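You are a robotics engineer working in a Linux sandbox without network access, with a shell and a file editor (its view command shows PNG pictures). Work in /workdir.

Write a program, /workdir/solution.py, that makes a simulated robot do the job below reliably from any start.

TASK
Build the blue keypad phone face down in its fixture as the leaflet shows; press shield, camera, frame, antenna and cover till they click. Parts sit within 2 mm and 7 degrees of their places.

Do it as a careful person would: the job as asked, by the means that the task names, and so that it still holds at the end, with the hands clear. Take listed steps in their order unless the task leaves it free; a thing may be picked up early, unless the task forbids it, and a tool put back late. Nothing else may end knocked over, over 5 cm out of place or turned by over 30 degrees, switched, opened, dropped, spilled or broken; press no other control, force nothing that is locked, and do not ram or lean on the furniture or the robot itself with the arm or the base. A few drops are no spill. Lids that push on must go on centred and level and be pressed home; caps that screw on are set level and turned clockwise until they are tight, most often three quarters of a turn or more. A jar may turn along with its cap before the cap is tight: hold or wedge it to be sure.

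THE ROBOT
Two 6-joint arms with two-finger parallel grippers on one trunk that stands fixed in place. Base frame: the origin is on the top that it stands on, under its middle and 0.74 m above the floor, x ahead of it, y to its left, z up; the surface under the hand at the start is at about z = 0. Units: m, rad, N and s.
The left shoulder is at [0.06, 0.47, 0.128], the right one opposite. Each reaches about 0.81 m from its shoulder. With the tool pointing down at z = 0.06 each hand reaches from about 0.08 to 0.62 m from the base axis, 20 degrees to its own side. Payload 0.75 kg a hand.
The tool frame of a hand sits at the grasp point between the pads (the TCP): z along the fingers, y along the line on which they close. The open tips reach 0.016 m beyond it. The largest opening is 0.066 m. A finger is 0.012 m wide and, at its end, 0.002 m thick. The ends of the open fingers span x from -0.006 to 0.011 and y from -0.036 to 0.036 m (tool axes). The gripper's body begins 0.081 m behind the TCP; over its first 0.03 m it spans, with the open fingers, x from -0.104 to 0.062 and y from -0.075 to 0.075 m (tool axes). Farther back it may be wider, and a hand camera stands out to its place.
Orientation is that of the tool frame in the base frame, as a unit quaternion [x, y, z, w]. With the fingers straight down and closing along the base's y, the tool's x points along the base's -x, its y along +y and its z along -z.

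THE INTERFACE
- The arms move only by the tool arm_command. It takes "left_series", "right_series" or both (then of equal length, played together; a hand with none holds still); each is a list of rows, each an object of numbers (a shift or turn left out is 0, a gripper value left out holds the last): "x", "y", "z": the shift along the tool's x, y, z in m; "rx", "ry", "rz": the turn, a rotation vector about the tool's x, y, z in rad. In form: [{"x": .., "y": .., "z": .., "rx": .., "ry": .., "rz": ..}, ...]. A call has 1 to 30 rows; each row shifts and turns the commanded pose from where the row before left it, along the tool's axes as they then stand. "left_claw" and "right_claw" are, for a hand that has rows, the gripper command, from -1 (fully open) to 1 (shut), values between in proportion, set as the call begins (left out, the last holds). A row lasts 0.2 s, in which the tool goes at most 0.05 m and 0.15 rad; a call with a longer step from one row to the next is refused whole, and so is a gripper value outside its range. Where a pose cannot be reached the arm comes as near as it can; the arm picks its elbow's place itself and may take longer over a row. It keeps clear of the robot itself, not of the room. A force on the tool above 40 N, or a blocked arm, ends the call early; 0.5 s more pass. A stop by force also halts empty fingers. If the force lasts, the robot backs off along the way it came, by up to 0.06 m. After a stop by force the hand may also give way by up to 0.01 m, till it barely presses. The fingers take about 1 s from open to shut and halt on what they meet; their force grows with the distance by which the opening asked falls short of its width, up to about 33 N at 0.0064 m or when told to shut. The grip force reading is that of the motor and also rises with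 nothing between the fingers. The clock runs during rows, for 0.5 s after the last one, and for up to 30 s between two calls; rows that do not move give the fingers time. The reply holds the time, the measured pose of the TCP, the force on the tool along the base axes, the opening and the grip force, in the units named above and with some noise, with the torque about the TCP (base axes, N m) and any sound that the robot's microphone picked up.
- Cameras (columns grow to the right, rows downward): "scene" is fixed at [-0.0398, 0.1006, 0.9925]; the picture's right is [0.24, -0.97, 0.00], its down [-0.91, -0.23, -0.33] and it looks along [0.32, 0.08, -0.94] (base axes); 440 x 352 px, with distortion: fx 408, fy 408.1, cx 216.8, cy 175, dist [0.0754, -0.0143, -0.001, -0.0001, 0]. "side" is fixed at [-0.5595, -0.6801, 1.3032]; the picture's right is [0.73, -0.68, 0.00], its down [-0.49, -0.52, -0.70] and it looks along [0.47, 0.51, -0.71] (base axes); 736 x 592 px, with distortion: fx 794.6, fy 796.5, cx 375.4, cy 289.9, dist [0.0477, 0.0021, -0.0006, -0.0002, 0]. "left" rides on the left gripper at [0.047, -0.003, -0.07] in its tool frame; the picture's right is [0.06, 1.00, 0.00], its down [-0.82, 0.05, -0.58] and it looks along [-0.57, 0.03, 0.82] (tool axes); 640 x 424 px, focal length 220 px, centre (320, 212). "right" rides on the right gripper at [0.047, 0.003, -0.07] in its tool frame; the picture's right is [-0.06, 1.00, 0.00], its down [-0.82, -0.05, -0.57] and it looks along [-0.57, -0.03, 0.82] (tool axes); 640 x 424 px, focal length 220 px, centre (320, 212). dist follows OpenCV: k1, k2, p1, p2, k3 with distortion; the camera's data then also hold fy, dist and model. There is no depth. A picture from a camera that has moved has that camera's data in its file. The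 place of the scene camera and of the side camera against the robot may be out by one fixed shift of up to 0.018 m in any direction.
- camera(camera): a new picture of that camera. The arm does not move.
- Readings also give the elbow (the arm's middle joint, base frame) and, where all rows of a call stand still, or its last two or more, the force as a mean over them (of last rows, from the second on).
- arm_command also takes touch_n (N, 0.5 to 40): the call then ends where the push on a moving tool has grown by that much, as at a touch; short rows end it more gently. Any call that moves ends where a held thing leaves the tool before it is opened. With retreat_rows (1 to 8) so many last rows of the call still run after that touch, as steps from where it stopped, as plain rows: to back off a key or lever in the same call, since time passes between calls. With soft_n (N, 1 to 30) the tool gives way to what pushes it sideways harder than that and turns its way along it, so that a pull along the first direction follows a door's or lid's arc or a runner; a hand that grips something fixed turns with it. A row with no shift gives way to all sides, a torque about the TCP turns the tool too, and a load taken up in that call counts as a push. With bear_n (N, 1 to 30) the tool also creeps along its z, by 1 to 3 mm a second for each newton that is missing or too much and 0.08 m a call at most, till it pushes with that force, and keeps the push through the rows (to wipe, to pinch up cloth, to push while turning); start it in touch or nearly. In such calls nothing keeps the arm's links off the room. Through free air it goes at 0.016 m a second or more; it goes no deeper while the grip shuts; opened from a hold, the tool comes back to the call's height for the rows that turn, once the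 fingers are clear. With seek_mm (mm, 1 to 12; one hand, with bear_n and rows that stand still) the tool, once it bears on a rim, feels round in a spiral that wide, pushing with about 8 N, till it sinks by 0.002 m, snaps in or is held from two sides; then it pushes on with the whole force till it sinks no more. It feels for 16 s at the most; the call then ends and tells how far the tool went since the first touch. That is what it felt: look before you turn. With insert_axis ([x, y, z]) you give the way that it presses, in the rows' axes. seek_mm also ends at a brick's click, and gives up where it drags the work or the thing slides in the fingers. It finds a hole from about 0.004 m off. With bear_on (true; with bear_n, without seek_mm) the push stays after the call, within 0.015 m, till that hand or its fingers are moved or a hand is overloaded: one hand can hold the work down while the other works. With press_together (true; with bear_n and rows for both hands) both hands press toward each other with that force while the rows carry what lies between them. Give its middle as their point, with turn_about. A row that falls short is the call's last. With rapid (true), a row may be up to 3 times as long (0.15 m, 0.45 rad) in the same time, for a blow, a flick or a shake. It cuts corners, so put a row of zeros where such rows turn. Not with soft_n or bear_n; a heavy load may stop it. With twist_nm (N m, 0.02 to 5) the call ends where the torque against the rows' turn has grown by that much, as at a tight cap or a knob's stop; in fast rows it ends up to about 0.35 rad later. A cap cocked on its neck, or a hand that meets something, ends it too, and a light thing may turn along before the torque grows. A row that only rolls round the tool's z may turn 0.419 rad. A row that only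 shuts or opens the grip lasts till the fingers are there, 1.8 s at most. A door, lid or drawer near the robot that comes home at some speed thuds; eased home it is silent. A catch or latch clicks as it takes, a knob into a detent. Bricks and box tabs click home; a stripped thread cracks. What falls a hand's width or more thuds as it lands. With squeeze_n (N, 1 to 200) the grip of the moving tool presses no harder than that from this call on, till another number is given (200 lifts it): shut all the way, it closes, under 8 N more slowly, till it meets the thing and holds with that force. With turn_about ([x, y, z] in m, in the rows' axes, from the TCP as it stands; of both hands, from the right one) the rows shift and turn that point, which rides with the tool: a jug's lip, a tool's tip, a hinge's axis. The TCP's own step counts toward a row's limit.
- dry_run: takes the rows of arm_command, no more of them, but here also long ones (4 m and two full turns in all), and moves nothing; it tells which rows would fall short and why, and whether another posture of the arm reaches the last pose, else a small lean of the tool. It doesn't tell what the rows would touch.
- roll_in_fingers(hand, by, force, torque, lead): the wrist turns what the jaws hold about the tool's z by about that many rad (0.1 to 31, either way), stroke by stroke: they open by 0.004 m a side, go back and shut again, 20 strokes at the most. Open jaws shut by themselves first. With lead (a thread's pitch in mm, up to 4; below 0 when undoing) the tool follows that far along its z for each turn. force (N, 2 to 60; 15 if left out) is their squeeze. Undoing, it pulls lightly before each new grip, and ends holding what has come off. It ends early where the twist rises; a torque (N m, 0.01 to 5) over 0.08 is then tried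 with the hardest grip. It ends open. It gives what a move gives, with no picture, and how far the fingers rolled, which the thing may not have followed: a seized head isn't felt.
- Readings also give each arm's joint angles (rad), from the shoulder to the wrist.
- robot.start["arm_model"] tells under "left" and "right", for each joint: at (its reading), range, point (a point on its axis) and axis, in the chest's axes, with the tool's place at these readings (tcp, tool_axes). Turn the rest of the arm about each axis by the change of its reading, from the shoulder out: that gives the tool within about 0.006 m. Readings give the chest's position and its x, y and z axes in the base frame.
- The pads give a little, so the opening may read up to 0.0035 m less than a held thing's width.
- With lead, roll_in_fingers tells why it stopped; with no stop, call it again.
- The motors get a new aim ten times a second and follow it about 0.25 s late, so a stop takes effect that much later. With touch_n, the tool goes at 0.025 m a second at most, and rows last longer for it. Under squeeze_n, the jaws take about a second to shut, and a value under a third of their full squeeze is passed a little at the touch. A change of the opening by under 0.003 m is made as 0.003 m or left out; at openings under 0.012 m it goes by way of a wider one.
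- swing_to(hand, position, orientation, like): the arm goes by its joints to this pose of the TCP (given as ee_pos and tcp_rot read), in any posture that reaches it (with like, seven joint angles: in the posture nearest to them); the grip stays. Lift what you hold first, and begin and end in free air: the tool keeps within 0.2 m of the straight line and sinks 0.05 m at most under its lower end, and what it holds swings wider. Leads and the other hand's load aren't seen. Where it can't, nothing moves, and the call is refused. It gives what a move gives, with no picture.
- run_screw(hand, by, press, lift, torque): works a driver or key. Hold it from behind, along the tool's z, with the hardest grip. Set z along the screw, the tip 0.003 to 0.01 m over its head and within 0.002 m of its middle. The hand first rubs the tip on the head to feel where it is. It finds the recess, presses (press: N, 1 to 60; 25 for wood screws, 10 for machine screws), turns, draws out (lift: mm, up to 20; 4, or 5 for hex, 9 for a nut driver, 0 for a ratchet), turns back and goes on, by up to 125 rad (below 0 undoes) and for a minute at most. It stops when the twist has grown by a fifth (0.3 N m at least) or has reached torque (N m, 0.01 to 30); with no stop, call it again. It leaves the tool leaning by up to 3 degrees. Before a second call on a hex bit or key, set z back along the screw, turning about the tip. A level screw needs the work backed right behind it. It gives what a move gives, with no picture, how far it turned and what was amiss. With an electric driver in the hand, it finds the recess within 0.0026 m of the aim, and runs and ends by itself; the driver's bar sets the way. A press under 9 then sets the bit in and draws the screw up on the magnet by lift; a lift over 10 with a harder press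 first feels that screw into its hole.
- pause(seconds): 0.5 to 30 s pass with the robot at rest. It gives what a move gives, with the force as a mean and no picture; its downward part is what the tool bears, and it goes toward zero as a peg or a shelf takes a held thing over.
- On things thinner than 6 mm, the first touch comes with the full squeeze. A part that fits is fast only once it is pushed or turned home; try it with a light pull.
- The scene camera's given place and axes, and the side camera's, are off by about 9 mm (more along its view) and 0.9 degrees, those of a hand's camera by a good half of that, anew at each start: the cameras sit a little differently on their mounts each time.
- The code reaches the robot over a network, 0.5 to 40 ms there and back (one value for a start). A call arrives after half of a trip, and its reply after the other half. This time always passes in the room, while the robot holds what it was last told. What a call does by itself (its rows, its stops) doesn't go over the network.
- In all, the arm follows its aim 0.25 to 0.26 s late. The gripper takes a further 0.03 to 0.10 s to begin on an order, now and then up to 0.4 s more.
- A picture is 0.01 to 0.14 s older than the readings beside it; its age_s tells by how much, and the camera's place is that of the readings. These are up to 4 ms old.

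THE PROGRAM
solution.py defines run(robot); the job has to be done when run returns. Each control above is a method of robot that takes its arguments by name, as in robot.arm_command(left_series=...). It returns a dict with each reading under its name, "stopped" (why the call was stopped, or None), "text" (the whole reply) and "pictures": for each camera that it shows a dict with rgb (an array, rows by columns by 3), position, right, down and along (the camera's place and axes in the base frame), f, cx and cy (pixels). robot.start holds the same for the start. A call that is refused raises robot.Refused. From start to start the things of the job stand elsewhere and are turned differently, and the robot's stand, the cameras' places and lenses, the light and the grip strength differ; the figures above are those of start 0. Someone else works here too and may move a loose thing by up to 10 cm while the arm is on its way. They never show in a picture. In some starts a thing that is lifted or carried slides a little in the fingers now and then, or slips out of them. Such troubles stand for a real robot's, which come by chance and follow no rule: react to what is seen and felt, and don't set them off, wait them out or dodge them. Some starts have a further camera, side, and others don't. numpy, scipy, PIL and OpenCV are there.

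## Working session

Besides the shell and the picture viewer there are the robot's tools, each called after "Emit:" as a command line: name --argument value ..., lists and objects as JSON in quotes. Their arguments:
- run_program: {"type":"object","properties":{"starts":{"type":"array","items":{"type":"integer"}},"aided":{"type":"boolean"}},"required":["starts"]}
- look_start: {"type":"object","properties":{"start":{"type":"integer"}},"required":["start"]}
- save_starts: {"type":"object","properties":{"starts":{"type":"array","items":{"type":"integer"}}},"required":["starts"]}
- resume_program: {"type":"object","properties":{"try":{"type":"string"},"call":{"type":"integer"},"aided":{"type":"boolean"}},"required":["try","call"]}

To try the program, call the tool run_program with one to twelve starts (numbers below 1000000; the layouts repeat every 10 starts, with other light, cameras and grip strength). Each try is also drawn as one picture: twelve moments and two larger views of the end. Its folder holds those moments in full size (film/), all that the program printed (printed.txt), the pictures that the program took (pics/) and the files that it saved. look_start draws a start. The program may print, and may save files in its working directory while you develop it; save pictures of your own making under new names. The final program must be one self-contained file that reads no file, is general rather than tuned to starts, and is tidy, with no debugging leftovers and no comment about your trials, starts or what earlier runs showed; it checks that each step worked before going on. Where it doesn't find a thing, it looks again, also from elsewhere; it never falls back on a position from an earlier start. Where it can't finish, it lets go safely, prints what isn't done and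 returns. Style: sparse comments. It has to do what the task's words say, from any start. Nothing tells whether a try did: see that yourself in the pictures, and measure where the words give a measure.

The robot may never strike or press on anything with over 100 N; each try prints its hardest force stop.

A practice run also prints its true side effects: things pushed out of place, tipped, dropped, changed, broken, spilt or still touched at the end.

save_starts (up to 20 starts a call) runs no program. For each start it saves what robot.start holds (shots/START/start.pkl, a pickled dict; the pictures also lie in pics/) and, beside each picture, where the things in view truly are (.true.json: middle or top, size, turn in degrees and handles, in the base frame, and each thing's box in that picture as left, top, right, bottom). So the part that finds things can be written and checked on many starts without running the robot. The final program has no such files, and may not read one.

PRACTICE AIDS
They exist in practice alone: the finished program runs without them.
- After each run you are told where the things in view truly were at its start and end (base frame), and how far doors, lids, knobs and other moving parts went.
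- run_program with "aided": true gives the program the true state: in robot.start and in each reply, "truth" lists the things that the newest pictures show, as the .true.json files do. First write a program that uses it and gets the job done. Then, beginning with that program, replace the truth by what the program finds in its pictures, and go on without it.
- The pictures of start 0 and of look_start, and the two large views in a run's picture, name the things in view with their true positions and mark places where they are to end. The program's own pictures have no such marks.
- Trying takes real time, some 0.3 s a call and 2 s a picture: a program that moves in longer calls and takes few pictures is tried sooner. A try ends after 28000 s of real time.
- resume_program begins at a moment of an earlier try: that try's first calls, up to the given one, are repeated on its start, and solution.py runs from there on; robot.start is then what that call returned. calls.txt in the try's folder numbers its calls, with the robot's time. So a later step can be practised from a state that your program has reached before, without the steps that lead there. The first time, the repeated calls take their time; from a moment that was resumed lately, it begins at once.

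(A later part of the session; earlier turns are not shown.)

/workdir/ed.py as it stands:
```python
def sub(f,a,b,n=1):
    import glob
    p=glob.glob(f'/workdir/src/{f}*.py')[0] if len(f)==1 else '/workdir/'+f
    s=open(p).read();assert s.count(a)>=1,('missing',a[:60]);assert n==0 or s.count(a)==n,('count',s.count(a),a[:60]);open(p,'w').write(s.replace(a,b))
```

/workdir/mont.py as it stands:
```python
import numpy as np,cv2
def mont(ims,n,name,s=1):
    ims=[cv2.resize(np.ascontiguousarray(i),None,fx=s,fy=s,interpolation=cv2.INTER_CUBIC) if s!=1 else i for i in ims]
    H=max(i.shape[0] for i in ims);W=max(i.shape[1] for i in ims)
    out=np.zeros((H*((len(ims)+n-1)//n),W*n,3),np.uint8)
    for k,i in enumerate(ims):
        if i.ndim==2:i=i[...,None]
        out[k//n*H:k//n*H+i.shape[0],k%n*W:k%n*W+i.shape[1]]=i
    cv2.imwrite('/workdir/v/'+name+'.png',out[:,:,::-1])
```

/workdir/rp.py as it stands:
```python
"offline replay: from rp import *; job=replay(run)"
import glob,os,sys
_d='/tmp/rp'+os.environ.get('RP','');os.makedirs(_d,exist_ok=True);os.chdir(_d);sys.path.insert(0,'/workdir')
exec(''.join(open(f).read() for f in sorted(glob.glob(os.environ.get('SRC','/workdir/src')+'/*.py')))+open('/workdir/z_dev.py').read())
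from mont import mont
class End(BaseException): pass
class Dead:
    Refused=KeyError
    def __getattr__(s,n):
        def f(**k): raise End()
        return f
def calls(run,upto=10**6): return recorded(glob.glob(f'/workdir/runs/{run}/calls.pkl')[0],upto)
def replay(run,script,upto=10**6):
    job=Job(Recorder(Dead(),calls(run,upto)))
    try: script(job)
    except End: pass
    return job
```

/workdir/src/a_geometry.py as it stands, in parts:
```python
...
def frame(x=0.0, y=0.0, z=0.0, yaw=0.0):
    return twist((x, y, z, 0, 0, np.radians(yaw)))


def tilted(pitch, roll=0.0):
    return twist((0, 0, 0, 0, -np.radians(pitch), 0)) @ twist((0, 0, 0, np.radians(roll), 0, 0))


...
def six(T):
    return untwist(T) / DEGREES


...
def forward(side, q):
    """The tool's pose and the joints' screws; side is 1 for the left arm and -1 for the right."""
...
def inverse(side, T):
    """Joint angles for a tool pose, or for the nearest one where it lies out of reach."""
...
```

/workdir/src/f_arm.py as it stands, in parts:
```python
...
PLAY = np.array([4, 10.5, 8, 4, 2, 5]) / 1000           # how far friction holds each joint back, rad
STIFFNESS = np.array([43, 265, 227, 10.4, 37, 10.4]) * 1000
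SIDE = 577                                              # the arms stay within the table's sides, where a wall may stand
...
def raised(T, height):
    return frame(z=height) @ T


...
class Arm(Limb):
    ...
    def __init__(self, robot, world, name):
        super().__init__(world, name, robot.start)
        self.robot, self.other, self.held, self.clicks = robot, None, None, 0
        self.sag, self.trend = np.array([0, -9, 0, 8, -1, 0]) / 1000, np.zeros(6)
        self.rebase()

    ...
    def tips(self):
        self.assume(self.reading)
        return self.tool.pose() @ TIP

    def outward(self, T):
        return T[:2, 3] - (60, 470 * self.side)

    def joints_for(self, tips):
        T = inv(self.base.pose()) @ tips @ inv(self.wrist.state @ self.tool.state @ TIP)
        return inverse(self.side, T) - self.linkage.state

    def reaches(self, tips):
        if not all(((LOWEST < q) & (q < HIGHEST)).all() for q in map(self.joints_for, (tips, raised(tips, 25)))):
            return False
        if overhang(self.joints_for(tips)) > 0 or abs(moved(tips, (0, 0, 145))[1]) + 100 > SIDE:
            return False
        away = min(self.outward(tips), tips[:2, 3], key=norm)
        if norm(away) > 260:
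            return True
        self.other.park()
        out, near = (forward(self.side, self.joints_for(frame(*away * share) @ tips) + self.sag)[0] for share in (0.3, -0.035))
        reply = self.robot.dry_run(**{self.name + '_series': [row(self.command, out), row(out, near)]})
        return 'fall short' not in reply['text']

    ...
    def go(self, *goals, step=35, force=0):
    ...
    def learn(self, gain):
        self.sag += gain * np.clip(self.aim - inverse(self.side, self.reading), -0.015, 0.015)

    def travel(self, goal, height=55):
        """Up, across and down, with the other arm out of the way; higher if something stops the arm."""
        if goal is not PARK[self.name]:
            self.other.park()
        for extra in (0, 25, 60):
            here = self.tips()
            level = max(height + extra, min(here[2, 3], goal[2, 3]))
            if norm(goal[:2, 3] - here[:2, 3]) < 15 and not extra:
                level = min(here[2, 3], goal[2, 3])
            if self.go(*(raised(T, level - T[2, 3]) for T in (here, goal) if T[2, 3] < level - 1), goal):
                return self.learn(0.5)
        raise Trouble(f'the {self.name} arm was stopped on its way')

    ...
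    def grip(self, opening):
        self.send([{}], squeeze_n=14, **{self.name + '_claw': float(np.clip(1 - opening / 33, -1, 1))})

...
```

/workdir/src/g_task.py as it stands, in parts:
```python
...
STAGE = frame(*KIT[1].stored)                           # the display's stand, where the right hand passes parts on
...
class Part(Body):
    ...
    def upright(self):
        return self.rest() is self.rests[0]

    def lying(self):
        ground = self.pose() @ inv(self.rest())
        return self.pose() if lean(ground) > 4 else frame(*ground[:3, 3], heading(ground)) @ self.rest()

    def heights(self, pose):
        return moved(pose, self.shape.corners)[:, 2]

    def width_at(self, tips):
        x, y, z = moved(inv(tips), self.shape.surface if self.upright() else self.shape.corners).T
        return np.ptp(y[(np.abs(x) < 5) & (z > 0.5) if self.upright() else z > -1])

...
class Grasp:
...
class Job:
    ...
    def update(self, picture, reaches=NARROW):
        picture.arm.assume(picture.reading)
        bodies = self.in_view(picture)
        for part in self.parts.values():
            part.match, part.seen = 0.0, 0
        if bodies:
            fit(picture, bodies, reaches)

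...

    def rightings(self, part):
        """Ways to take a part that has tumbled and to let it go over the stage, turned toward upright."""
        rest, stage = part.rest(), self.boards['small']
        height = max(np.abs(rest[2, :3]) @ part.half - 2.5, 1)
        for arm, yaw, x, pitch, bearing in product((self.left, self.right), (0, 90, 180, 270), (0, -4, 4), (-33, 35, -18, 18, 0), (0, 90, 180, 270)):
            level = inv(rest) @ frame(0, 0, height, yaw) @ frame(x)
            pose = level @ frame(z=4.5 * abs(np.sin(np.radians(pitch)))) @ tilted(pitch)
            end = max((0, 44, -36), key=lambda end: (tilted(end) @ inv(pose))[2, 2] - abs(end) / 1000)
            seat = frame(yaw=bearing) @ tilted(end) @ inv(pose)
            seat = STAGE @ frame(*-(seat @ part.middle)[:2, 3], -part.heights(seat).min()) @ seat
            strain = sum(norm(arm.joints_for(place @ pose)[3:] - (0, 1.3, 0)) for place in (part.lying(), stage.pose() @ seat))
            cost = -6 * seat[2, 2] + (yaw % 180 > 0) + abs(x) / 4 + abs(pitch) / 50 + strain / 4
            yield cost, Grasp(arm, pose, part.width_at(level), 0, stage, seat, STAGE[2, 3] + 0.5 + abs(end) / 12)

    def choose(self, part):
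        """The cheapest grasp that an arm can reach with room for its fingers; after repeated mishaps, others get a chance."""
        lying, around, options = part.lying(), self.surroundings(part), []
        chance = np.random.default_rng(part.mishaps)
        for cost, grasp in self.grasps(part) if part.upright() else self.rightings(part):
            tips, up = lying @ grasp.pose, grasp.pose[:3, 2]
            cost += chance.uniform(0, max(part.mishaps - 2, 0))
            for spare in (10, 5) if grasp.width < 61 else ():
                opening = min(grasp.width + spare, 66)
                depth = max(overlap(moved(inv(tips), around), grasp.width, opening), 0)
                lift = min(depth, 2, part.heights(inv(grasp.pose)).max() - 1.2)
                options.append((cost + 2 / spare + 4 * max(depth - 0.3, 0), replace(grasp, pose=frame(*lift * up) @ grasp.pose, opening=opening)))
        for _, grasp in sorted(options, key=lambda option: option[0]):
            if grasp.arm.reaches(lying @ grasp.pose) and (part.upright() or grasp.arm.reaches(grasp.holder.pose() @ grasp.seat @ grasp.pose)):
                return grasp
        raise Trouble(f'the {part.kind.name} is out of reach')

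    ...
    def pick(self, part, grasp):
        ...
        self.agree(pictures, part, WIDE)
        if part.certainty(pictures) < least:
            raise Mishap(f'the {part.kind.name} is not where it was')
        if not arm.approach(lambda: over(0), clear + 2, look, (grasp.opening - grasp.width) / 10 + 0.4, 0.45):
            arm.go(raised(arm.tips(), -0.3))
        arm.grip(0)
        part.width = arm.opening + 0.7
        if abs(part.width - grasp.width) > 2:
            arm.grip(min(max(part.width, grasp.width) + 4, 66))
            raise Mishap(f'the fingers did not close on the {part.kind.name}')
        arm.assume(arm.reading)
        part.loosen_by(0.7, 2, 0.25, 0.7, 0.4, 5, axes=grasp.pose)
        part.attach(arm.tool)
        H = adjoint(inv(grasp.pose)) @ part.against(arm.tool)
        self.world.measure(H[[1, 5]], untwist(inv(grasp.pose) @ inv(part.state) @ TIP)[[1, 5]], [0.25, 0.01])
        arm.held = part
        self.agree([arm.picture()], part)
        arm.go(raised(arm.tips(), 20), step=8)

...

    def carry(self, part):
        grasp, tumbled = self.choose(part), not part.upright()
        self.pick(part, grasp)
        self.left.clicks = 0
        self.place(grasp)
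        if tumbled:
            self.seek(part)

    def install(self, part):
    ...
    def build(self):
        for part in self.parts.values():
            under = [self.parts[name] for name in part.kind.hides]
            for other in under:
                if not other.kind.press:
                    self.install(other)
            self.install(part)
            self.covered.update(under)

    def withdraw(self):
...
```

```bash
cd /workdir; cat src/e_vision.py; cat z_dev.py; cat x1.py; cat x5.py
```

```text
# ---------------------------------------------------------------- vision

FINGER = np.array([(14.9, 14.5, -15), (8.5, 1.35, 15.8), (8.5, 0, 15.8), (-1.45, 0, 15.8), (-16.2, 4.1, -25)])
SLACK = DEGREES * (0.08, 0.08, 0.08, 0.04, 0.04, 0.04)


class Picture:
    def __init__(self, shot, arm):
        self.rgb, self.arm, self.reading, self.opening = shot['rgb'].astype(np.float32), arm, arm.reading, arm.opening
        self.f, self.centre = shot['f'], np.array([shot['cx'] - 0.5, shot['cy'] - 0.5])
        self.size = np.array(self.rgb.shape[1::-1])
        self.matched, self.explained = np.zeros((2, *self.rgb.shape[:2]), np.uint8)
        red, green, blue = cv2.split(cv2.blur(self.rgb, (3, 3)) + 3)
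        self.teal = (green > 1.3 * red) & (blue > 0.85 * green) & (blue < 1.4 * green)

    def seen_pose(self, body):
        return inv(self.arm.camera.pose()) @ body.pose()

    def project(self, points):
        return points[..., :2] / np.maximum(points[..., 2:], 5) * self.f + self.centre

    def rays(self, pixels):
        return np.c_[(pixels - self.centre) / self.f, np.ones(len(pixels))]

    def finger_corners(self):
        return [(FINGER + (0, self.opening / 2, 0)) * (1, side, 1) for side in (-1, 1)]

    def fingers(self, fine=1):
        mask = np.zeros(self.size[::-1] * fine, np.uint8)
        for corners, border in zip(self.finger_corners(), (-9, self.size[0] + 9)):
            line = self.project(moved(self.seen_pose(self.arm.tool), corners))
            line = np.vstack([(border, line[0, 1] - 8), line, 4 * line[-1] - 3 * line[-2], (border, 900)])
            cv2.fillPoly(mask, [np.int32(((line + 0.5) * fine - 0.5) * 16)], 1, shift=4)
        return mask

    def redness(self, body, point):
        self.arm.assume(self.reading)
        u, v = self.project(moved(self.seen_pose(body), point))
        red, green, blue = cv2.getRectSubPix(self.rgb, (3, 3), (u, v)).mean((0, 1)) + 10
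        return red / (green + blue)

    def shows(self, body):
        points = moved(self.seen_pose(body), body.shape.high)
        pixels = self.project(points)
        return ((points[:, 2] > 30) & (pixels > 0).all(1) & (pixels < self.size).all(1)).any() and points[:, 2].min() > 10


def camera_pose(shot):
    T = frame(*np.multiply(shot['position'], 1000))
    T[:3, :3] = Rotation.from_matrix(np.c_[shot['right'], shot['down'], shot['along']]).as_matrix()
    return T


def render(picture, bodies, fine=4):
    """Colours of the bodies as the picture should show them, and which layer owns each pixel."""
    jobs, spread = [], []
    for body in bodies:
        shape, T, (*up, level) = body.shape, picture.seen_pose(body), body.pose()[2]
        low, high = picture.project(moved(T, shape.low)), picture.project(moved(T, shape.high))
        spread += [low, high]
        level += 30 * (up[2] < 0.7)
        jobs += [(level + near, bodies.index(body), *layer) for near, *layer in shape.faces(inv(T)[:3, 3], up, low, high)]
    spread = np.vstack(spread)
    corner = np.clip(spread.min(0) - 8, 0, picture.size - 16).astype(int)
    w, h = np.clip(spread.max(0) + 8, corner + 16, picture.size).astype(int) - corner
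    jobs.sort(key=lambda job: job[0])
    polygons = [(k, *polygon) for k, job in enumerate(jobs, 1) for polygon in job[4]]
    owner, window = np.zeros((h, w), np.uint16), np.s_[corner[1]:corner[1] + h, corner[0]:corner[0] + w]
    for k, loops, _ in polygons:
        cv2.fillPoly(owner, [np.int32((loop - corner) * 16) for loop in loops], k, shift=4)
    votes = (picture.teal[window] - 0.4) * (owner + picture.fingers()[window] == 0)
    ground = np.uint8([BOARD, MAT])[np.uint8(cv2.GaussianBlur(np.float32(votes), (0, 0), 6) > 0)]
    canvas = cv2.resize(ground, None, fx=fine, fy=fine, interpolation=cv2.INTER_NEAREST)
    for _, loops, colour in polygons:
        cv2.fillPoly(canvas, [np.int32(((loop - corner + 0.5) * fine - 0.5) * 16) for loop in loops], colour, shift=4)
    colours = cv2.resize(canvas, (w, h), interpolation=cv2.INTER_AREA).astype(np.float32)
    return colours, owner, corner, np.array([(0, 0, 1)] + [job[1:4] for job in jobs])


def structure(image):
    gx, gy = (cv2.Sobel(image, -1, *d, scale=1 / 8) for d in ((1, 0), (0, 1)))
    return (cv2.transform(a * b, np.ones((1, 3))) for a, b in ((gx, gx), (gy, gy), (gx, gy)))


def slopes(image, pixels, normals, taps):
    along = normals[:, ::-1] * [-1, 1]
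    total = 0
    for side in (-1, 0, 1):
        grid = np.float32(pixels[:, None] + side * along[:, None] + taps[:, None] * normals[:, None])
        total = total + cv2.remap(image, grid[..., 0], grid[..., 1], cv2.INTER_CUBIC, borderMode=cv2.BORDER_REPLICATE)
    return (total[:, 2:] - total[:, :-2]) / 3


def edge_offsets(picture, colours, corner, pixels, normals, shiny, reach, blur):
    """For each drawn edge, the three likeliest offsets to the picture's edge, and how well each matches."""
    image = picture.rgb if blur < 1 else cv2.GaussianBlur(picture.rgb, (0, 0), np.sqrt(blur ** 2 - 0.4))
    step = 0.5 if blur < 1 else 1.0
    half, shifts = int(round(3 * max(blur, 0.8) / step)), int(reach / step)
    model = slopes(colours, pixels - corner, normals, step * np.arange(-half - 1, half + 2))
    real = slopes(image, pixels, normals, step * np.arange(-half - shifts - 1, half + shifts + 2))
    window = np.hanning(2 * half + 5)[2:-2].astype(np.float32)
    both, energy = (np.lib.stride_tricks.sliding_window_view(a, 2 * half + 1, axis=1) for a in (real, (real ** 2).sum(2)))
    both, energy = np.einsum('nsct,ntc->ns', both, model * window[:, None]), energy @ window
    size = np.sqrt((model ** 2).sum(2) @ window + 1e-6)[:, None]
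    score = both / size / np.sqrt(energy + (0.06 * size) ** 2 + 150)
    score[shiny] = np.maximum(score[shiny], -0.9 * score[shiny])
    a, b, c = score[:, :-2], score[:, 1:-1], score[:, 2:]
    peaks = np.where((b > a) & (b >= c), np.maximum(b, 0), 0)
    best = np.argsort(-peaks, axis=1)[:, :3]
    a, b, c, quality = (np.take_along_axis(x, best, 1) for x in (a, b, c, peaks))
    return step * (best + 1 - shifts + np.clip(0.5 * (a - c) / np.minimum(a - 2 * b + c, -1e-6), -1, 1)), quality


def body_edges(picture, bodies, blur):
    colours, owner, corner, layers = render(picture, bodies)
    colours = cv2.GaussianBlur(colours, (0, 0), blur)
    xx, yy, xy = structure(colours)
    strength = np.sqrt(xx + yy)
    h, w = owner.shape
    free = cv2.dilate(picture.fingers(), np.ones((7, 7), np.uint8))[corner[1]:corner[1] + h, corner[0]:corner[0] + w] == 0
    cells = (strength * free)[2:2 + (h - 4) // 3 * 3, 2:2 + (w - 4) // 3 * 3]
    cells = cells.reshape(len(cells) // 3, 3, -1, 3).transpose(0, 2, 1, 3).reshape(len(cells) // 3, -1, 9)
    row, col = np.nonzero(cells.max(2) > 8 / blur)
    best = cells[row, col].argmax(1)
    v, u = 2 + 3 * row + best // 3, 2 + 3 * col + best % 3
    angle = 0.5 * np.arctan2(2 * xy[v, u], xx[v, u] - yy[v, u])
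    du, dv = np.rint(np.cos(angle)).astype(int), np.rint(np.sin(angle)).astype(int)
    front = cv2.dilate(owner, np.ones((3, 3), np.uint8))[v, u]
    keep = (strength[v, u] >= np.maximum(strength[v + dv, u + du], strength[v - dv, u - du])) & (front > 0)
    u, v, angle, (which, height, _) = u[keep], v[keep], angle[keep], layers[front[keep]].T
    shiny = cv2.dilate(np.uint8(layers[:, 2])[owner], np.ones((3, 3), np.uint8))[v, u] > 0
    pixels, which = np.c_[u, v] + corner * 1.0, which.astype(int)
    rays, T = picture.rays(pixels), np.array([picture.seen_pose(body) for body in bodies])[which]
    depth = (height + (T[:, :3, 2] * T[:, :3, 3]).sum(1)) / (rays * T[:, :3, 2]).sum(1)
    limits = np.array([np.sort(moved(picture.seen_pose(body), body.shape.corners)[:, 2])[[0, -1]] for body in bodies])
    depth = np.clip(depth, *limits[which].T)
    return colours, corner, pixels, np.c_[np.cos(angle), np.sin(angle)], shiny, which, rays * depth[:, None]


def finger_edges(picture, bodies, blur):
    cover = cv2.resize(np.float32(picture.fingers(4)), tuple(picture.size), interpolation=cv2.INTER_AREA)
    colours = cv2.GaussianBlur(np.dstack([170 - 140 * cover] * 3), (0, 0), blur)
    points, normals = [], []
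    for corners in picture.finger_corners():
        corners = moved(picture.seen_pose(bodies[0]), corners)
        for a, b, shares in ((1, 0, (0.03, 0.8, 30)), (1, 2, (0.5, 0.5, 1)), (2, 3, (0.15, 0.85, 5)), (3, 4, (0.05, 0.8, 30))):
            along = np.diff(picture.project(corners[[a, b]]), axis=0)[0]
            points += [corners[a] + share * (corners[b] - corners[a]) for share in np.linspace(*shares)]
            normals += [along[::-1] * (1, -1) / norm(along)] * shares[2]
    points, nothing = np.array(points), np.zeros(len(points), int)
    return colours, np.zeros(2), picture.project(points), np.array(normals), nothing > 0, nothing, points


def fit(picture, bodies, reaches=(4, 2.5), edges=body_edges):
    """Updates the filter so that the bodies' edges lie on the picture's; notes on each body how well it matches."""
    camera = picture.arm.camera
    world, done = camera.world, np.zeros(len(camera.world.P))
    picture.arm.assume(picture.reading)
    for body in bodies:
        body.match, body.seen = 0.0, 0
    for reach in reaches:
        blur = 0.65 if reach <= 5 else reach / 7
        colours, corner, pixels, normals, shiny, which, points = edges(picture, bodies, blur)
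        if len(pixels) < 6:
            return world.shift(-done)
        offsets, quality = edge_offsets(picture, colours, corner, pixels, normals, shiny, reach, blur)
        pull = np.c_[normals, -(normals * points[:, :2] / points[:, 2:]).sum(1)] * picture.f / points[:, 2:]
        J, slack = np.zeros((len(pixels), 6 * len(bodies))), []
        for k, body in enumerate(bodies):
            back, mine = inv(picture.seen_pose(body)), which == k
            local = pull[mine] @ back[:3, :3].T
            J[mine, 6 * k:6 * k + 6] = np.c_[local, np.cross(moved(back, points[mine]), local)]
            share = 0.12 / (body.shape.radius if body.shape else 30)
            slack += [np.eye(3) * 0.07 ** 2 + np.outer(back[:3, 3], back[:3, 3]) * share ** 2, np.diag(np.square([2, 2, 1])) * share ** 2]
        G = np.vstack([body.against(camera) for body in bodies])
        S = G @ world.P @ G.T + block_diag(*slack) + (G[:, camera.slot] * SLACK ** 2) @ G[:, camera.slot].T
        already = J @ (G @ done)
        change = np.zeros(len(pixels))
        for spread in np.geomspace(reach / 1.6, 0.6 * blur + 0.1, 10):
            belief = quality ** 4 * np.exp(-0.5 * ((offsets - change[:, None]) / spread) ** 2)
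            sure = belief.sum(1)
            aim = (belief * offsets).sum(1) / (sure + 1e-12)
            weighted = J.T * (sure / (sure + 0.15) / (spread + 0.5) ** 2)
            A = weighted @ J
            mix = inv(np.eye(len(A)) + A @ S)
            push = mix @ (weighted @ (aim + already))
            change = J @ (S @ push) - already
        step = world.P @ (G.T @ push)
        world.shift(step - done)
        done = step
    P = world.P - world.P @ G.T @ mix @ A @ G @ world.P
    world.P = (P + P.T) / 2
    agree = (quality * (np.abs(offsets - change[:, None]) < 0.9)).max(1)
    u, v = np.int32(np.clip(pixels, 0, picture.size - 1)).T
    picture.matched[v, u] = agree > 0.5
    for k, body in enumerate(bodies):
        mine = (which == k) & (picture.explained[v, u] == 0)
        body.match, body.seen = agree[mine].sum() / max(mine.sum(), 1), mine.sum()


def likeness(picture, body):
    """How well the picture's colours agree with the body's, from 0 to 1."""
    picture.arm.assume(picture.reading)
    colours, owner, (u, v), _ = render(picture, [body])
    window = slice(v, v + owner.shape[0]), slice(u, u + owner.shape[1])
    inside = cv2.erode(np.uint8(owner > 0), np.ones((3, 3), np.uint8)) > picture.fingers()[window]
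    if inside.sum() < 8:
        return 0.0
    features = []
    for image, cast in ((picture.rgb[window], (0.03, 0, -0.03)), (cv2.GaussianBlur(colours, (0, 0), 0.65), 0)):
        values = np.log(image[inside] + 15) - cast
        grey = values.mean(1, keepdims=True)
        tint = values - grey
        feature = np.c_[tint - tint.mean(0) / 2, (grey - grey.mean()) / 5, np.full(len(grey), 0.1)].ravel()
        features.append(feature / norm(feature))
    return max(features[0] @ features[1], 0.0)


def contours(rgb):
    """Strength and doubled direction of edges, scaled so that shade and contrast matter little."""
    xx, yy, xy = structure(cv2.GaussianBlur(np.log(np.maximum(rgb, 0) + 12), (0, 0), 0.8))
    return np.dstack([xx - yy, 2 * xy]) / (xx + yy + 0.0014)[..., None] ** 0.8


def plan_of(shape, pose, scale):
    half = int(np.abs(moved(pose, shape.corners)[:, :2]).max() * scale) + 5
    plan = np.full((8 * half + 4, 8 * half + 4, 3), MAT, np.uint8)
    low, high = ((moved(pose, points)[:, :2] * scale + half + 0.5) * 4 - 0.5 for points in (shape.low, shape.high))
    for *_, polygons in sorted(shape.faces(1e4 * pose[2, :3], pose[2, :3], low, high), key=lambda layer: layer[0]):
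        for loops, colour in polygons:
            cv2.fillPoly(plan, [np.int32(loop * 16) for loop in loops], colour, shift=4)
    return cv2.resize(plan, (2 * half + 1,) * 2, interpolation=cv2.INTER_AREA).astype(np.float32)


def candidates(picture, pose, shape, span, turn, count, rest=np.eye(4)):
    """Likely poses of a shape that lies in the plane of the given pose, within span and turn of it, best first."""
    picture.arm.assume(picture.reading)
    T = inv(picture.arm.camera.pose()) @ pose
    scale = float(np.clip(24 / shape.radius, 0.3, 1.6))
    half, height = int((span + shape.radius) * scale) + 6, 0.8 * moved(rest, shape.corners)[:, 2].max()
    x, y = np.meshgrid(*[np.arange(-half, half + 1) / scale] * 2)
    grid = np.float32(picture.project(moved(T, np.stack([x, y, np.full_like(x, height)], -1))))
    smooth = cv2.GaussianBlur(picture.rgb, (0, 0), 0.4 * max(picture.f / norm(T[:3, 3]) / scale, 1))
    view = cv2.remap(smooth, grid, None, cv2.INTER_LINEAR, borderMode=cv2.BORDER_REPLICATE)
    shown, explained = (cv2.remap(mask, grid, None, cv2.INTER_NEAREST) for mask in (1 - picture.fingers(), picture.explained))
    shown = np.float32(cv2.erode(shown, np.ones((5, 5), np.uint8)) > explained)
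    seen, found = contours(view) * shown[..., None], []
    energy, steps = (seen ** 2).sum(2), int(turn / np.degrees(2.2 / scale / shape.radius) + 0.7)
    for yaw in np.linspace(-turn, turn, max(2 * steps, 1), endpoint=False):
        plan = plan_of(shape, frame(yaw=yaw) @ rest, scale)
        model, inside = contours(plan), cv2.dilate(np.float32((plan != MAT).any(2)), np.ones((3, 3), np.uint8))
        weight = (model ** 2).sum(2)
        both, expected, present = (cv2.matchTemplate(*pair, cv2.TM_CCORR) for pair in ((seen, model), (shown, weight), (energy, inside)))
        score = both / np.sqrt((expected + 0.8 * weight.sum()) * (present + 0.4 * weight.sum()))
        v, u = np.nonzero((score == cv2.dilate(score, np.ones((7, 7), np.uint8))) & (score > 0.5 * score.max()))
        found += zip(score[v, u], (u - len(score) // 2) / scale, (v - len(score) // 2) / scale, np.full(len(u), yaw))
    kept = []
    for c in sorted(found, reverse=True):
        if len(kept) < count and all(np.hypot(c[1] - k[1], c[2] - k[2]) > 5 / scale or abs(c[3] - k[3]) > 40 for k in kept):
            kept.append(c)
    return [(score, pose @ frame(x, y, 0, yaw) @ rest) for score, x, y, yaw in kept]


class Limb:
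    """An arm's place in the filter: its base, joints, tool and camera."""

    def __init__(self, world, name, start):
        self.name, self.side = name, 1 if name == 'left' else -1
        self.note(start)
        self.base = Body(world, None, np.eye(4), (2, 2, 2, 0.3, 0.3, 0.3))
        self.linkage = Linkage(world, self.base, self.side)
        self.wrist = Body(world, self.linkage, np.eye(4), (1, 1, 1, 0.3, 0.3, 0.3))
        self.tool = Body(world, self.wrist, np.eye(4), (0.35, 0.35, 0.35, 0.15, 0.15, 0.15))
        self.camera = Body(world, self.tool, inv(self.reading) @ camera_pose(start['pictures'][name]), (4, 4, 4, 0.6, 0.6, 0.6))
        self.linkage.readings, self.assumed = inverse(self.side, self.reading), self.reading

    def note(self, reply):
        self.reading = frame(*np.multiply(reply[self.name + '_ee_pos'], 1000))
        self.reading[:3, :3] = Rotation.from_quat(reply[self.name + '_tcp_rot']).as_matrix()
        self.opening = reply[self.name + '_gripper_width'] * 1000

    def assume(self, reading):
        if reading is not self.assumed:
            step = untwist(inv(self.assumed) @ reading)
            self.tool.fade(np.exp(-(norm(step[:3]) + 150 * norm(step[3:])) / 150))
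            self.linkage.readings, self.assumed = inverse(self.side, reading), reading




# ======== dev only
import pickle, os, time
np.set_printoptions(precision=2, suppress=True, linewidth=200)
TN={'front shell':'front shell','display':'display module','key sheet':'key sheet','microphone':'microphone','earpiece':'earpiece','main board':'green main board','shield':'shield can','camera':'camera module','inner frame':'inner frame','torch':'torch lamp','motor':'vibration motor','ringer':'ringer speaker','battery':'white battery','antenna':'antenna block','back cover':'back cover'}
LOG=open('dev.txt','w') if not os.environ.get('NOLOG') else None
POSES=open('poses.pkl','wb')
def say(*a):
    print(*a,file=LOG,flush=True)
class Recorder:
    def __init__(s,robot,replay=()):
        s.robot=robot;s.Refused=robot.Refused;s.f=open('calls.pkl','wb');s.n=0;s.t=0;s.replay=iter(replay);s.truth={}
        first=next(s.replay,None);s.start=first if first else robot.start;pickle.dump(s.start,s.f)
    def __getattr__(s,name):
        def call(**k):
            old=next(s.replay,None)
            if old: assert old[0]==name,(s.n,old[0],name);r=old[2]
            else: r=getattr(s.robot,name)(**k)
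            s.n+=1;s.t=r.get('time',s.t);s.last=r
            small=dict(r)
            if 'pictures' in r: small['pictures']={c:dict(p,rgb=cv2.imencode('.png',p['rgb'])[1]) for c,p in r['pictures'].items()}
            pickle.dump((name,k,small),s.f);s.f.flush()
            for t in r.get('truth') or []: s.truth[t['name']]=t
            extra=[l for l in r['text'].splitlines() if not l.startswith(('left_','right_','time','chest','picture','left joints','right joints','stops so far'))] if name!='camera' else []
            if r.get('stopped') or extra: say('  !',s.n,r.get('stopped'),extra)
            return r
        return call
def recorded(path,upto):
    with open(path,'rb') as f:
        yield pickle.load(f)
        for i in range(upto):
            try: n,k,r=pickle.load(f)
            except EOFError: return
            if 'pictures' in r: r['pictures']={c:dict(p,rgb=cv2.imdecode(p['rgb'],1)) for c,p in r['pictures'].items()}
            yield n,k,r
def sketch(pic,bodies,s=2):
    im=cv2.resize(np.uint8(255*(pic.rgb/255)**.7),None,fx=s,fy=s,interpolation=cv2.INTER_CUBIC)
    big=Picture.__new__(Picture);big.__dict__=dict(pic.__dict__);big.f=pic.f*s;big.centre=(pic.centre+.5)*s-.5;big.size=pic.size*s;big.teal=np.zeros(big.size[::-1],bool)
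    hid=pic.fingers(s)
    if bodies:
        col,own,c,_=render(big,bodies,1)
        e=(np.abs(col[1:,1:]-col[:-1,1:]).sum(2)+np.abs(col[1:,1:]-col[1:,:-1]).sum(2))>12
        v,u=np.nonzero(e);v=v+c[1];u=u+c[0];k=(hid[v,u]==0)&((u+v)%3==0);im[v[k],u[k]]=(255,0,255)
    v,u=np.nonzero(hid-cv2.erode(hid,np.ones((3,3),np.uint8)));k=(u+v)%5==0;im[v[k],u[k]]=(0,255,255)
    return im
def wrap(cls,name,after=None,before=None):
    old=getattr(cls,name)
    def new(self,*a,**k):
        if before: before(self,*a,**k)
        r=old(self,*a,**k)
        if after: after(self,r,*a,**k)
        return r
    setattr(cls,name,new)
def label(job,b): return b.kind.name[:6] if hasattr(b,'kind') else 'fixt' if b is job.fixture else 'stands'
def note(job,pic,final=True):
    R=job.left.robot;pic.arm.assume(pic.reading);bs=job.in_view(pic);os.makedirs('ov',exist_ok=True)
    cv2.imwrite('ov/%04d.jpg'%pic.n,sketch(pic,bs)[:,:,::-1],[cv2.IMWRITE_JPEG_QUALITY,85])
    pickle.dump((pic.n,pic.arm.name,pic.arm.camera.pose(),pic.arm.tool.pose(),pic.opening,{**{n:p.pose() for n,p in job.parts.items()},'fixture':job.fixture.pose(),**{n:p.pose() for n,p in job.boards.items()}},[b.kind.name if hasattr(b,'kind') else 'fixture' if b is job.fixture else 'small' if b is job.boards['small'] else 'large' for b in bs]),POSES);POSES.flush()
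    if not final: return
    say('  look',pic.n,pic.arm.name[0],' '.join('%s %.2f/%d'%(label(job,b),b.match,b.seen) for b in bs if b.seen>5))
    p=getattr(job,'now',None)
    if p is not None:
        t=R.truth.get(TN[p.kind.name]);P=p.pose()
        say('      tips->part',six(inv(pic.arm.tips())@P),'seat->part',six(inv(job.seat_of(p)[0].pose()@job.seat_of(p)[1])@P),'open %.1f'%pic.opening,'F',pic.arm.force,
            *(('true',np.r_[t['centre'][:2],t['foot_top_z'][0]]*1000-P[:3,3],t['yaw'],t['tilt']) if t else ()))
Job.quiet=0
def hush(name,after):
    old=getattr(Job,name)
    def new(job,*a,**k):
        job.quiet+=1
        try: r=old(job,*a,**k)
        finally: job.quiet-=1
        if not job.quiet: after(job,r,*a)
        return r
    setattr(Job,name,new)
def notes(job,r,pics,*a):
    for p in pics: note(job,p,p is pics[-1])
hush('update',lambda j,r,pic,*a:note(j,pic));hush('agree',notes);hush('refit',notes)
hush('watch',lambda j,r,arm:note(j,arm.lastpic))
wrap(Part,'certainty',lambda p,r,pics:(setattr(p,'sure',r),JOB[0].quiet or say('  certainty %.2f'%r)))
wrap(Job,'choose',lambda j,g,p:say('  choose',g.arm.name,six(g.pose),g.width,g.opening,g.floor))
def truth_of(job,p):
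    t=job.left.robot.truth.get(TN[p.kind.name]);return (np.round(np.r_[t['centre'][:2],t['foot_top_z'][0]]*1000),t['yaw'],t['tilt']) if t else None
hush('sightings',lambda j,r,p,pic,*a:(note(j,pic,False),say('  sightings',pic.n,' '.join('%.2f(%.0f %.0f %.0f %.0f/%.0f)'%(s,*T[:3,3],heading(T),lean(T)) for s,T in sorted(r,key=lambda x:-x[0])[:4]),'true',truth_of(j,p))))
hush('suppose',lambda *a:0)
wrap(Job,'inspect',lambda j,r,p,*a:say('# inspect','%.2f'%r,'%.2f/%d c%.2f'%(p.match,p.seen,getattr(p,'sure',0)),np.round(p.pose()[:3,3],1),'%.0f lean %.0f'%(heading(p.pose()),lean(p.pose())),'true',*(truth_of(j,p) or ())))
wrap(Job,'seated',lambda j,r,p,m:r or say('# not seated',np.round(six(inv(j.home(p))@p.pose()),1)))
wrap(Mishap,'__init__',lambda m,r,*a:say('#',*a))
wrap(Arm,'picture',lambda a,r:(setattr(r,'n',a.robot.n),setattr(a,'lastpic',r)))
def after_settle(arm,r,goal,*a,**k): say('  settle',arm.robot.n,r,arm.tries,six(inv(goal())@arm.tips()),'F',arm.force,'sag',arm.sag*1000)
def after_go(arm,r,*goals,**k): say('  go',arm.robot.n,'t=%.0f'%arm.robot.t,r,goals[-1][:3,3],six(inv(goals[-1])@arm.tips()))
def after_cal(job,r,arm,*a,**k): say('calibrated',arm.name,arm.linkage.state*1000,six(arm.camera.state),six(arm.wrist.state),six(arm.base.state),'doubt',arm.camera.doubt(arm.tool),'fingers',arm.tool.match)
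def after_disc(job,r,pic,body,*a): say('discover',job.left.robot.n,r,six(body.pose()));note(job,pic)
def step(name):
    def f(job,*a,**k):
        if name=='install': job.now=a[0]
        say(name.upper(),job.left.robot.n,'t=%.0f'%job.left.robot.t,[x.name if isinstance(x,Arm) else x.arm.name for x in a if isinstance(x,(Arm,Grasp))]+[job.now.kind.name])
    return f
wrap(Job,'calibrate',after_cal);wrap(Job,'discover',after_disc)
wrap(Arm,'push',lambda a,r,f:say('  push',a.robot.n,f,r,'F',a.force,'tips',a.tips()[:3,3]))
wrap(Arm,'approach',after_settle,lambda a,*x,**k:setattr(a,'tries',0));wrap(Arm,'learn',lambda a,r,g:setattr(a,'tries',getattr(a,'tries',0)+(g==.65)));wrap(Arm,'go',after_go)
def after_grip(a,r,o): say('  grip',a.robot.n,o,'->%.1f'%a.opening,a.robot.last[a.name+'_gripper_force'])
def before_grip(a,o):
    p=getattr(JOB[0],'now',None)
    if p is not None and o and p.parent is a.tool: say('  release',six(inv(JOB[0].seat_of(p)[0].pose()@JOB[0].seat_of(p)[1])@a.tips()@inv(inv(p.state)@TIP)),'F',a.force)
wrap(Arm,'grip',after_grip,before_grip)
JOB=[];wrap(Job,'__init__',lambda j,r,*a:JOB.insert(0,j))
for _n in('pick','place','seated','press','seek','nudge','install'):
    if hasattr(Job,_n): wrap(Job,_n,before=step(_n))
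plain_run=run
def run(robot):
    plain_run(Recorder(robot));say('END',JOB[0].left.robot.n,'cpu %.0f'%time.process_time())
plain_run=run
DROP={};TUMBLE={};RNG=[None]
_send=Arm.send
def send(arm,rows,**k):
    p=arm.held
    if p and getattr(arm,'travelling',0) and DROP.get(p.kind.name,0)>0 and len(rows)>4 and p.upright():
        DROP[p.kind.name]-=1;origin=arm.reading[:2,3]
        n=RNG[0].integers(1,len(rows)-1)
        if n>1: _send(arm,rows[:n-1])
        arm.held=None
        _send(arm,rows[max(n-1,0):n+2],**{arm.name+'_claw':float(np.clip(1-(p.width+4)/33,-1,1))})
        arm.rebase();arm.grip(0);arm.held=p
        say('#### DROP',p.kind.name,arm.robot.n,arm.tips()[:3,3])
        back=origin-arm.reading[:2,3];p.put(None,frame(*back*65/max(norm(back),65))@p.pose(),np.zeros(6))
        raise Mishap('dropped')
    return _send(arm,rows,**k)
Arm.send=send
wrap(Arm,'travel',lambda a,*x:setattr(a,'travelling',0),lambda a,*x:setattr(a,'travelling',1))
_place=Job.place
def place(job,g):
    arm=g.arm;p=arm.held;r=RNG[0]
    if TUMBLE.get(p.kind.name,0)>0 and p.upright():
        TUMBLE[p.kind.name]-=1
        for _ in range(30):
            T=frame(r.uniform(190,400),r.uniform(-40,110),r.uniform(42,50),-70*arm.side+r.uniform(-50,50))@tilted(r.choice([-33,42]),r.uniform(-25,25))
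            if arm.reaches(T): break
        arm.go(raised(arm.tips(),25),T);arm.held=None;arm.grip(p.width+5);arm.held=p
        say('#### TUMBLE',p.kind.name,arm.robot.n,arm.tips()[:3,3]);raise Mishap('tumbled')
    _place(job,g)
Job.place=place
_install=Job.install
def install(job,part):
    job.lost=getattr(job,'lost',set())
    if part in job.lost: return
    try: _install(job,part)
    except Trouble as e:
        say('#### FAILED',e);print('FAILED',e)
        job.left.held=job.right.held=None
        if part.kind.board=='large': raise
        job.lost.add(part)
Job.install=install
def run(robot):
    r=RNG[0]=np.random.default_rng(int(robot.start['pictures']['left']['rgb'].sum())%100000)
    for k in KIT:
        if k.name in('microphone','earpiece','camera','torch','motor','ringer','antenna'): TUMBLE[k.name]=1
        else: DROP[k.name]=1
    plain_run(Recorder(robot));say('END',JOB[0].left.robot.n,'cpu %.0f'%time.process_time())
```

View /workdir/start0/pics/000_side.png

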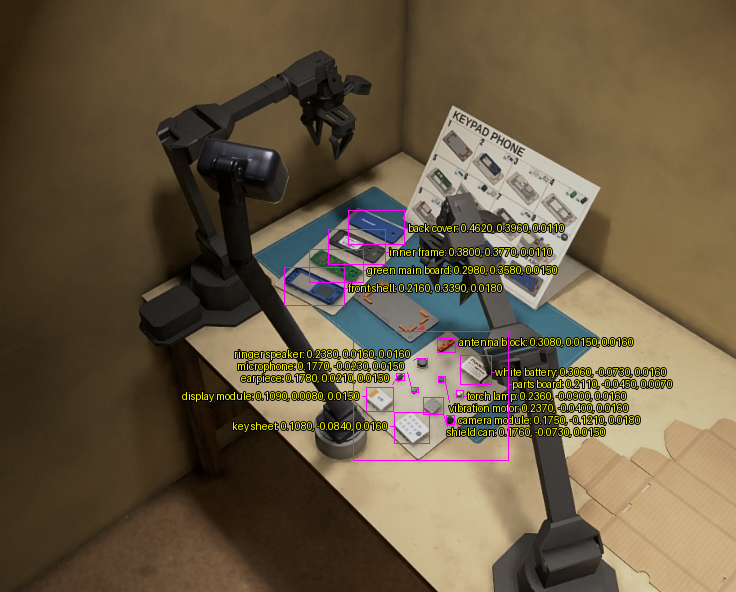

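```bash
cd /workdir; ls; ls shots | head -30; ls tries 2>/dev/null | tail -12; cat t61.py; cat ed.py; cat sm.py
```

```text
M.pkl
PS.pkl
V.pkl
bundle.py
cand.pkl
crop.py
dev.py
ds.py
e1.py
e2.py
e3.py
e4.py
e5.py
e6.py
e7.py
ed.py
fin.py
geo.py
h0.pkl
h1.pkl
ident.pkl
ident0.pkl
ident1.pkl
insp.pkl
j_026_start10.pkl
j_026_start13.pkl
j_026_start14.pkl
kin.py
lab.py
lg.sh
m0.py
m1.py
mk.sh
mont.py
mount0.pkl
ovs.py
pics
plot.py
rp.py
runs
shots
show.py
sk.py
sm.py
small.py
solution.py
src
start0
t1.py
t10.py
t11.py
t12.py
t13.py
t14.py
t15.py
t16.py
t17.py
t18.py
t19.py
t2.py
t20.py
t21.py
t22.py
t23.py
t24.py
t25.py
t26.py
t27.py
t28.py
t29.py
t3.py
t30.py
t31.py
t32.py
t33.py
t34.py
t35.py
t36.py
t37.py
t38.py
t39.py
t4.py
t40.py
t41.py
t42.py
t43.py
t44.py
t45.py
t46.py
t47.py
t48.py
t49.py
t5.py
t50.py
t51.py
t52.py
t53.py
t54.py
t55.py
t56.py
t57.py
t58.py
t59.py
t6.py
t60.py
t61.py
t62.py
t63.py
t64.py
t65.py
t66.py
t67.py
t68.py
t69.py
t7.py
t70.py
t71.py
t72.py
t73.py
t74.py
t75.py
t76.py
t77.py
t78.py
t79.py
t8.py
t80.py
t81.py
t82.py
t83.py
t84.py
t9.py
tl.py
tools.py
v
vis.py
w1.pkl
w2.pkl
w3.pkl
wd.py
x1.py
x2.py
x3.py
x4.py
x5.py
z_dev.py
0
1
10
11
12
13
14
15
16
17
18
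19
2
3
4
5
6
7
8
9
from rp import *
import time
job=replay('026_start5',lambda j:j.begin())
print(job.left.robot.n)
for a in (job.left,job.right): a.reaches=(lambda a:lambda tips:all(((LOWEST < q) & (q < HIGHEST)).all() for q in map(a.joints_for, (tips, raised(tips, 25)))))(a)
for p in job.parts.values():
    t=time.time();g=job.choose(p);print(p.kind.name,p.chunky,g.arm.name,six(g.pose),g.width,g.opening,g.floor,'%.1fs'%(time.time()-t))
B=job.boards['large'].pose()
for name in ('microphone','camera','torch','motor','ringer','antenna','earpiece'):
    p=job.parts[name];s=job.world.snapshot()
    for k in range(1,6):
        p.put(None,frame(330,40,6,-54)@p.rests[k],np.zeros(6))
        t=time.time()
        try:
            g=job.choose(p);print(name,k,g.arm.name,six(inv(frame(330,40,6,-54))@p.pose()@g.pose),'w %.1f'%g.width,'lean after %.0f'%lean(g.seat),six(inv(STAGE)@g.seat@g.pose),'%.1fs'%(time.time()-t))
        except Trouble as e: print(name,k,e)
    job.world.restore(s)
def sub(f,a,b,n=1):
    import glob
    p=glob.glob(f'/workdir/src/{f}*.py')[0] if len(f)==1 else '/workdir/'+f
    s=open(p).read();assert s.count(a)>=1,('missing',a[:60]);assert n==0 or s.count(a)==n,('count',s.count(a),a[:60]);open(p,'w').write(s.replace(a,b))
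import sys,re,glob
def vec(s): return [float(x) for x in s.split()]
def vs(l): return [vec(x) for x in re.findall(r'\[([^\]]*)\]',l)]
f=lambda v,n=3:' '.join('%.1f'%x for x in v[:n]).replace('-0.0','0').replace('0.0','0')
want=sys.argv[2] if len(sys.argv)>2 else ''
for d in sorted(glob.glob(f'/workdir/runs/{sys.argv[1]}*')):
    print('==',d.split('/')[-1],open(d+'/printed.txt').read().strip().splitlines()[-1:][0][:100] if open(d+'/printed.txt').read().strip() else '');steps=[];parts=[]
    for l in open(d+'/dev.txt'):
        w=l.split()
        if w and w[0].isupper() and w[0].isalpha(): steps.append([l,[]])
        elif steps: steps[-1][1].append(l)
    for head,ls in steps:
        w=head.split();names=re.findall(r"'([^']*)'",head)
        if w[0]=='END': print(head.strip());continue
        part=names[-1]
        if w[0]=='INSTALL': parts.append([part[:6]+' '+w[1]]);continue
        looks=[]
        for a,b in zip(ls,ls[1:]):
            if a.startswith('  look') and 'tips->part' in b:
                m=re.search(re.escape(part[:6].strip())+r' +([\d.]+)/',a);looks.append((m.group(1) if m else '  -',vs(b)))
        tries='+'.join(l.split()[3]+('' if 'True' in l else '!') for l in ls if l.startswith('  settle'))
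        o='%s%s %s m%s'%(w[0][:4],'r' if names[0]=='right' else '',tries,','.join(m[2:] for m,_ in looks))
        if looks and w[0]=='PICK': o+=' g['+f(looks[-1][1][0][:3:2])+']'
        if looks and w[0]=='PLACE':
            g0,g1=prev,looks[-1][1][0]
            if max(abs(a-b) for a,b in zip(g0[:3],g1[:3]))>.7 or max(abs(a-b) for a,b in zip(g0[3:5],g1[3:5]))>2: o+=' SLID['+f(g1,5)+']'
            for l in ls:
                if l.startswith('  release') and names[0]=='left': o+=' r['+f(vs(l)[0])+'] F%.0f'%vs(l)[1][2]
        if looks and w[0]=='SEATED': o+=' ['+f(looks[-1][1][1],6)+']'+(' T['+f(looks[-1][1][3])+']' if len(looks[-1][1])>3 else '')
        if w[0]=='PRESS': o+=' '+' '.join(b.split()[2]+'N' for a,b in zip(ls,ls[1:]) if 'snap' in a)
        if w[0]=='SEEK': o='SEEK@'+w[1]+' '+' '.join(l.split()[2] for l in ls if l.startswith('  sight') and len(l.split())>3)
        if looks: prev=looks[-1][1][0]
        o+=''.join(' !!'+l[4:60].strip() for l in ls if l.startswith('  ! ') and not re.search('snap|stops so far[^,]*, the hardest at \d+ N.\]|every row|fall short|left the tool',l))
        o+=''.join(' ##'+re.sub(' +',' ',l[2:130].strip()) for l in ls if l.startswith('# '))
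        parts[-1].append(o)
    for p in parts:
        s=' | '.join(p)
        if re.search(want,s): print(s)
```

```bash
cd /workdir; cp -r src /tmp/src_030; cat > /tmp/e.py <<'EOF'
import sys; sys.path.insert(0,'/workdir')
from ed import sub
# 1: margin + bounded sag
sub('f',"""STIFFNESS = np""","""SAG = np.array([0, -9, 0, 8, -1, 0]) / 1000             # how far each joint is aimed beyond its place to begin with
STIFFNESS = np""")
sub('f',"self.sag, self.trend = np.array([0, -9, 0, 8, -1, 0]) / 1000, np.zeros(6)","self.sag, self.trend = SAG, np.zeros(6)")
sub('f',"""    def reaches(self, tips):
""","""    def reaches(self, tips, margin=15):
""")
sub('f',"""        out, near = (forward(self.side, self.joints_for(frame(*away * share) @ tips) + self.sag)[0] for share in (0.3, -0.035))
""","""        out, near = (forward(self.side, self.joints_for(frame(*away * step / norm(away)) @ tips) + SAG)[0] for step in (55, -margin))
""")
sub('f',"""        self.sag += gain * np.clip(self.aim - inverse(self.side, self.reading), -0.015, 0.015)
""","""        \"\"\"Corrects the aim; what exceeds a likely sag is put down to rows that the robot has left out.\"\"\"
        sag = self.sag + gain * np.clip(self.aim - inverse(self.side, self.reading), -0.015, 0.015)
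        self.sag = np.clip(sag, SAG - 0.03, SAG + 0.03)
        self.command = forward(self.side, inverse(self.side, self.command) + self.sag - sag)[0]
""")
# 3: travel shortcut
sub('f',"""            if norm(goal[:2, 3] - here[:2, 3]) < 15 and not extra:""","""            if norm(goal[:2, 3] - here[:2, 3]) < 15 and norm(six(inv(here) @ goal)[3:]) < 15 and not extra:""")
sub('g',"""            arm.grip(min(max(part.width, grasp.width) + 4, 66))
""","""            arm.grip(min(max(part.width, grasp.width) + 4, 66))
            arm.go(raised(arm.tips(), 22), step=6)
""")
sub('g',"""        for _, grasp in sorted(options, key=lambda option: option[0]):
            if grasp.arm.reaches(lying @ grasp.pose) and (part.upright() or grasp.arm.reaches(grasp.holder.pose() @ grasp.seat @ grasp.pose)):
                return grasp
""","""        for margin, (_, grasp) in product((15, 6), sorted(options, key=lambda option: option[0])):
            ends = [lying] + [grasp.holder.pose() @ grasp.seat] * (not part.upright())
            if all(grasp.arm.reaches(end @ grasp.pose, margin) for end in ends):
                return grasp
""")
sub('g',"""    def rightings(self, part):
        \"\"\"Ways to take a part that has tumbled and to let it go over the stage, turned toward upright.\"\"\"
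        rest, stage = part.rest(), self.boards['small']
        height = max(np.abs(rest[2, :3]) @ part.half - 2.5, 1)
        for arm, yaw, x, pitch, bearing in product((self.left, self.right), (0, 90, 180, 270), (0, -4, 4), (-33, 35, -18, 18, 0), (0, 90, 180, 270)):
            level = inv(rest) @ frame(0, 0, height, yaw) @ frame(x)
            pose = level @ frame(z=4.5 * abs(np.sin(np.radians(pitch)))) @ tilted(pitch)
            end = max((0, 44, -36), key=lambda end: (tilted(end) @ inv(pose))[2, 2] - abs(end) / 1000)
            seat = frame(yaw=bearing) @ tilted(end) @ inv(pose)
            seat = STAGE @ frame(*-(seat @ part.middle)[:2, 3], -part.heights(seat).min()) @ seat
            strain = sum(norm(arm.joints_for(place @ pose)[3:] - (0, 1.3, 0)) for place in (part.lying(), stage.pose() @ seat))
            cost = -6 * seat[2, 2] + (yaw % 180 > 0) + abs(x) / 4 + abs(pitch) / 50 + strain / 4
            yield cost, Grasp(arm, pose, part.width_at(level), 0, stage, seat, STAGE[2, 3] + 0.5 + abs(end) / 12)
""","""    def clearing(self, part, arm):
        \"\"\"A flat, free place near the part where the arm works at ease.\"\"\"
        relief, patch = self.relief(part), np.mgrid[-36:37:3, -36:37:3].reshape(2, -1).T
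        spots = [frame(*spot, relief(patch + spot).max()) for spot in product(range(200, 420, 10), range(-220, 400, 10))
                 if np.ptp(relief(patch + spot)) < 1]
        return min(spots, key=lambda spot: norm((spot - part.pose())[:2, 3]) + 3 * abs(norm(arm.outward(spot)) - 400))

    def rightings(self, part):
        \"\"\"Ways to take a part that has tumbled and to let it go in a clearing, turned toward upright.\"\"\"
        rest, board, quarters = part.rest(), self.boards['small'], (0, 90, 180, 270)
        height = max(np.abs(rest[2, :3]) @ part.half - 2.5, 1)
        spots = {arm: inv(board.pose()) @ self.clearing(part, arm) for arm in (self.left, self.right)}
        for arm, yaw, x, pitch, bearing in product(spots, quarters, (0, -4, 4), (-33, 35, -18, 18, 0), quarters):
            level, slant = inv(rest) @ frame(0, 0, height, yaw) @ frame(x), 4.5 * np.sin(np.radians(pitch))
            pose = level @ frame(slant, 0, abs(slant)) @ tilted(pitch)
            end = max((0, 44, -36), key=lambda end: (tilted(end) @ inv(pose))[2, 2] - abs(end) / 1000)
            seat = frame(yaw=bearing - 55 * arm.side) @ tilted(end) @ inv(pose)
            seat = spots[arm] @ frame(*-(seat @ part.middle)[:2, 3], -part.heights(seat).min()) @ seat
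            strain = sum(norm(arm.joints_for(place @ pose)[3:] - (0, 1.3, 0)) for place in (part.lying(), board.pose() @ seat))
            cost = -6 * seat[2, 2] + (yaw % 180 > 0) + abs(x) / 4 + abs(pitch) / 50 + strain / 4
            yield cost, Grasp(arm, pose, part.width_at(level), 0, board, seat, spots[arm][2, 3] + 0.5 + abs(end) / 12)
""")
# 2: verify under parts on each fetch
sub('g',"""    def carry(self, part):
        grasp, tumbled""","""    def carry(self, part):
        \"\"\"Takes the part a step toward its seat, once the loose parts that it is to cover are seen to be in theirs.\"\"\"
        for other in map(self.parts.get, part.kind.hides):
            if not other.kind.press and (np.abs(inv(part.pose()) @ other.pose())[:2, 3] > part.half[:2] + other.shape.radius).any():
                self.install(other)
        grasp, tumbled""")
sub('g',"""            under = [self.parts[name] for name in part.kind.hides]
            for other in under:
                if not other.kind.press:
                    self.install(other)
            self.install(part)
            self.covered.update(under)
""","""            self.install(part)
            self.covered.update(map(self.parts.get, part.kind.hides))
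""")
sub('z_dev.py',"""        if name=='install': job.now=a[0]
""","""        if hasattr(a[0],'kind'): job.now=a[0]
""")
EOF
python /tmp/e.py; cat rp.py; grep -n "def run" -A6 x1.py; ls runs | tail -12
```

```text
"offline replay: from rp import *; job=replay(run)"
import glob,os,sys
_d='/tmp/rp'+os.environ.get('RP','');os.makedirs(_d,exist_ok=True);os.chdir(_d);sys.path.insert(0,'/workdir')
exec(''.join(open(f).read() for f in sorted(glob.glob(os.environ.get('SRC','/workdir/src')+'/*.py')))+open('/workdir/z_dev.py').read())
from mont import mont
class End(BaseException): pass
class Dead:
    Refused=KeyError
    def __getattr__(s,n):
        def f(**k): raise End()
        return f
def calls(run,upto=10**6): return recorded(glob.glob(f'/workdir/runs/{run}/calls.pkl')[0],upto)
def replay(run,script,upto=10**6):
    job=Job(Recorder(Dead(),calls(run,upto)))
    try: script(job)
    except End: pass
    return job
2:def run(robot):
3-    plain_run(Recorder(robot));say('END',JOB[0].left.robot.n,'cpu %.0f'%time.process_time())
026_start10
026_start13
026_start14
026_start5
027_start14
028_start20
029_start21
029_start22
030_start31
030_start32
030_start33
030_start36
```

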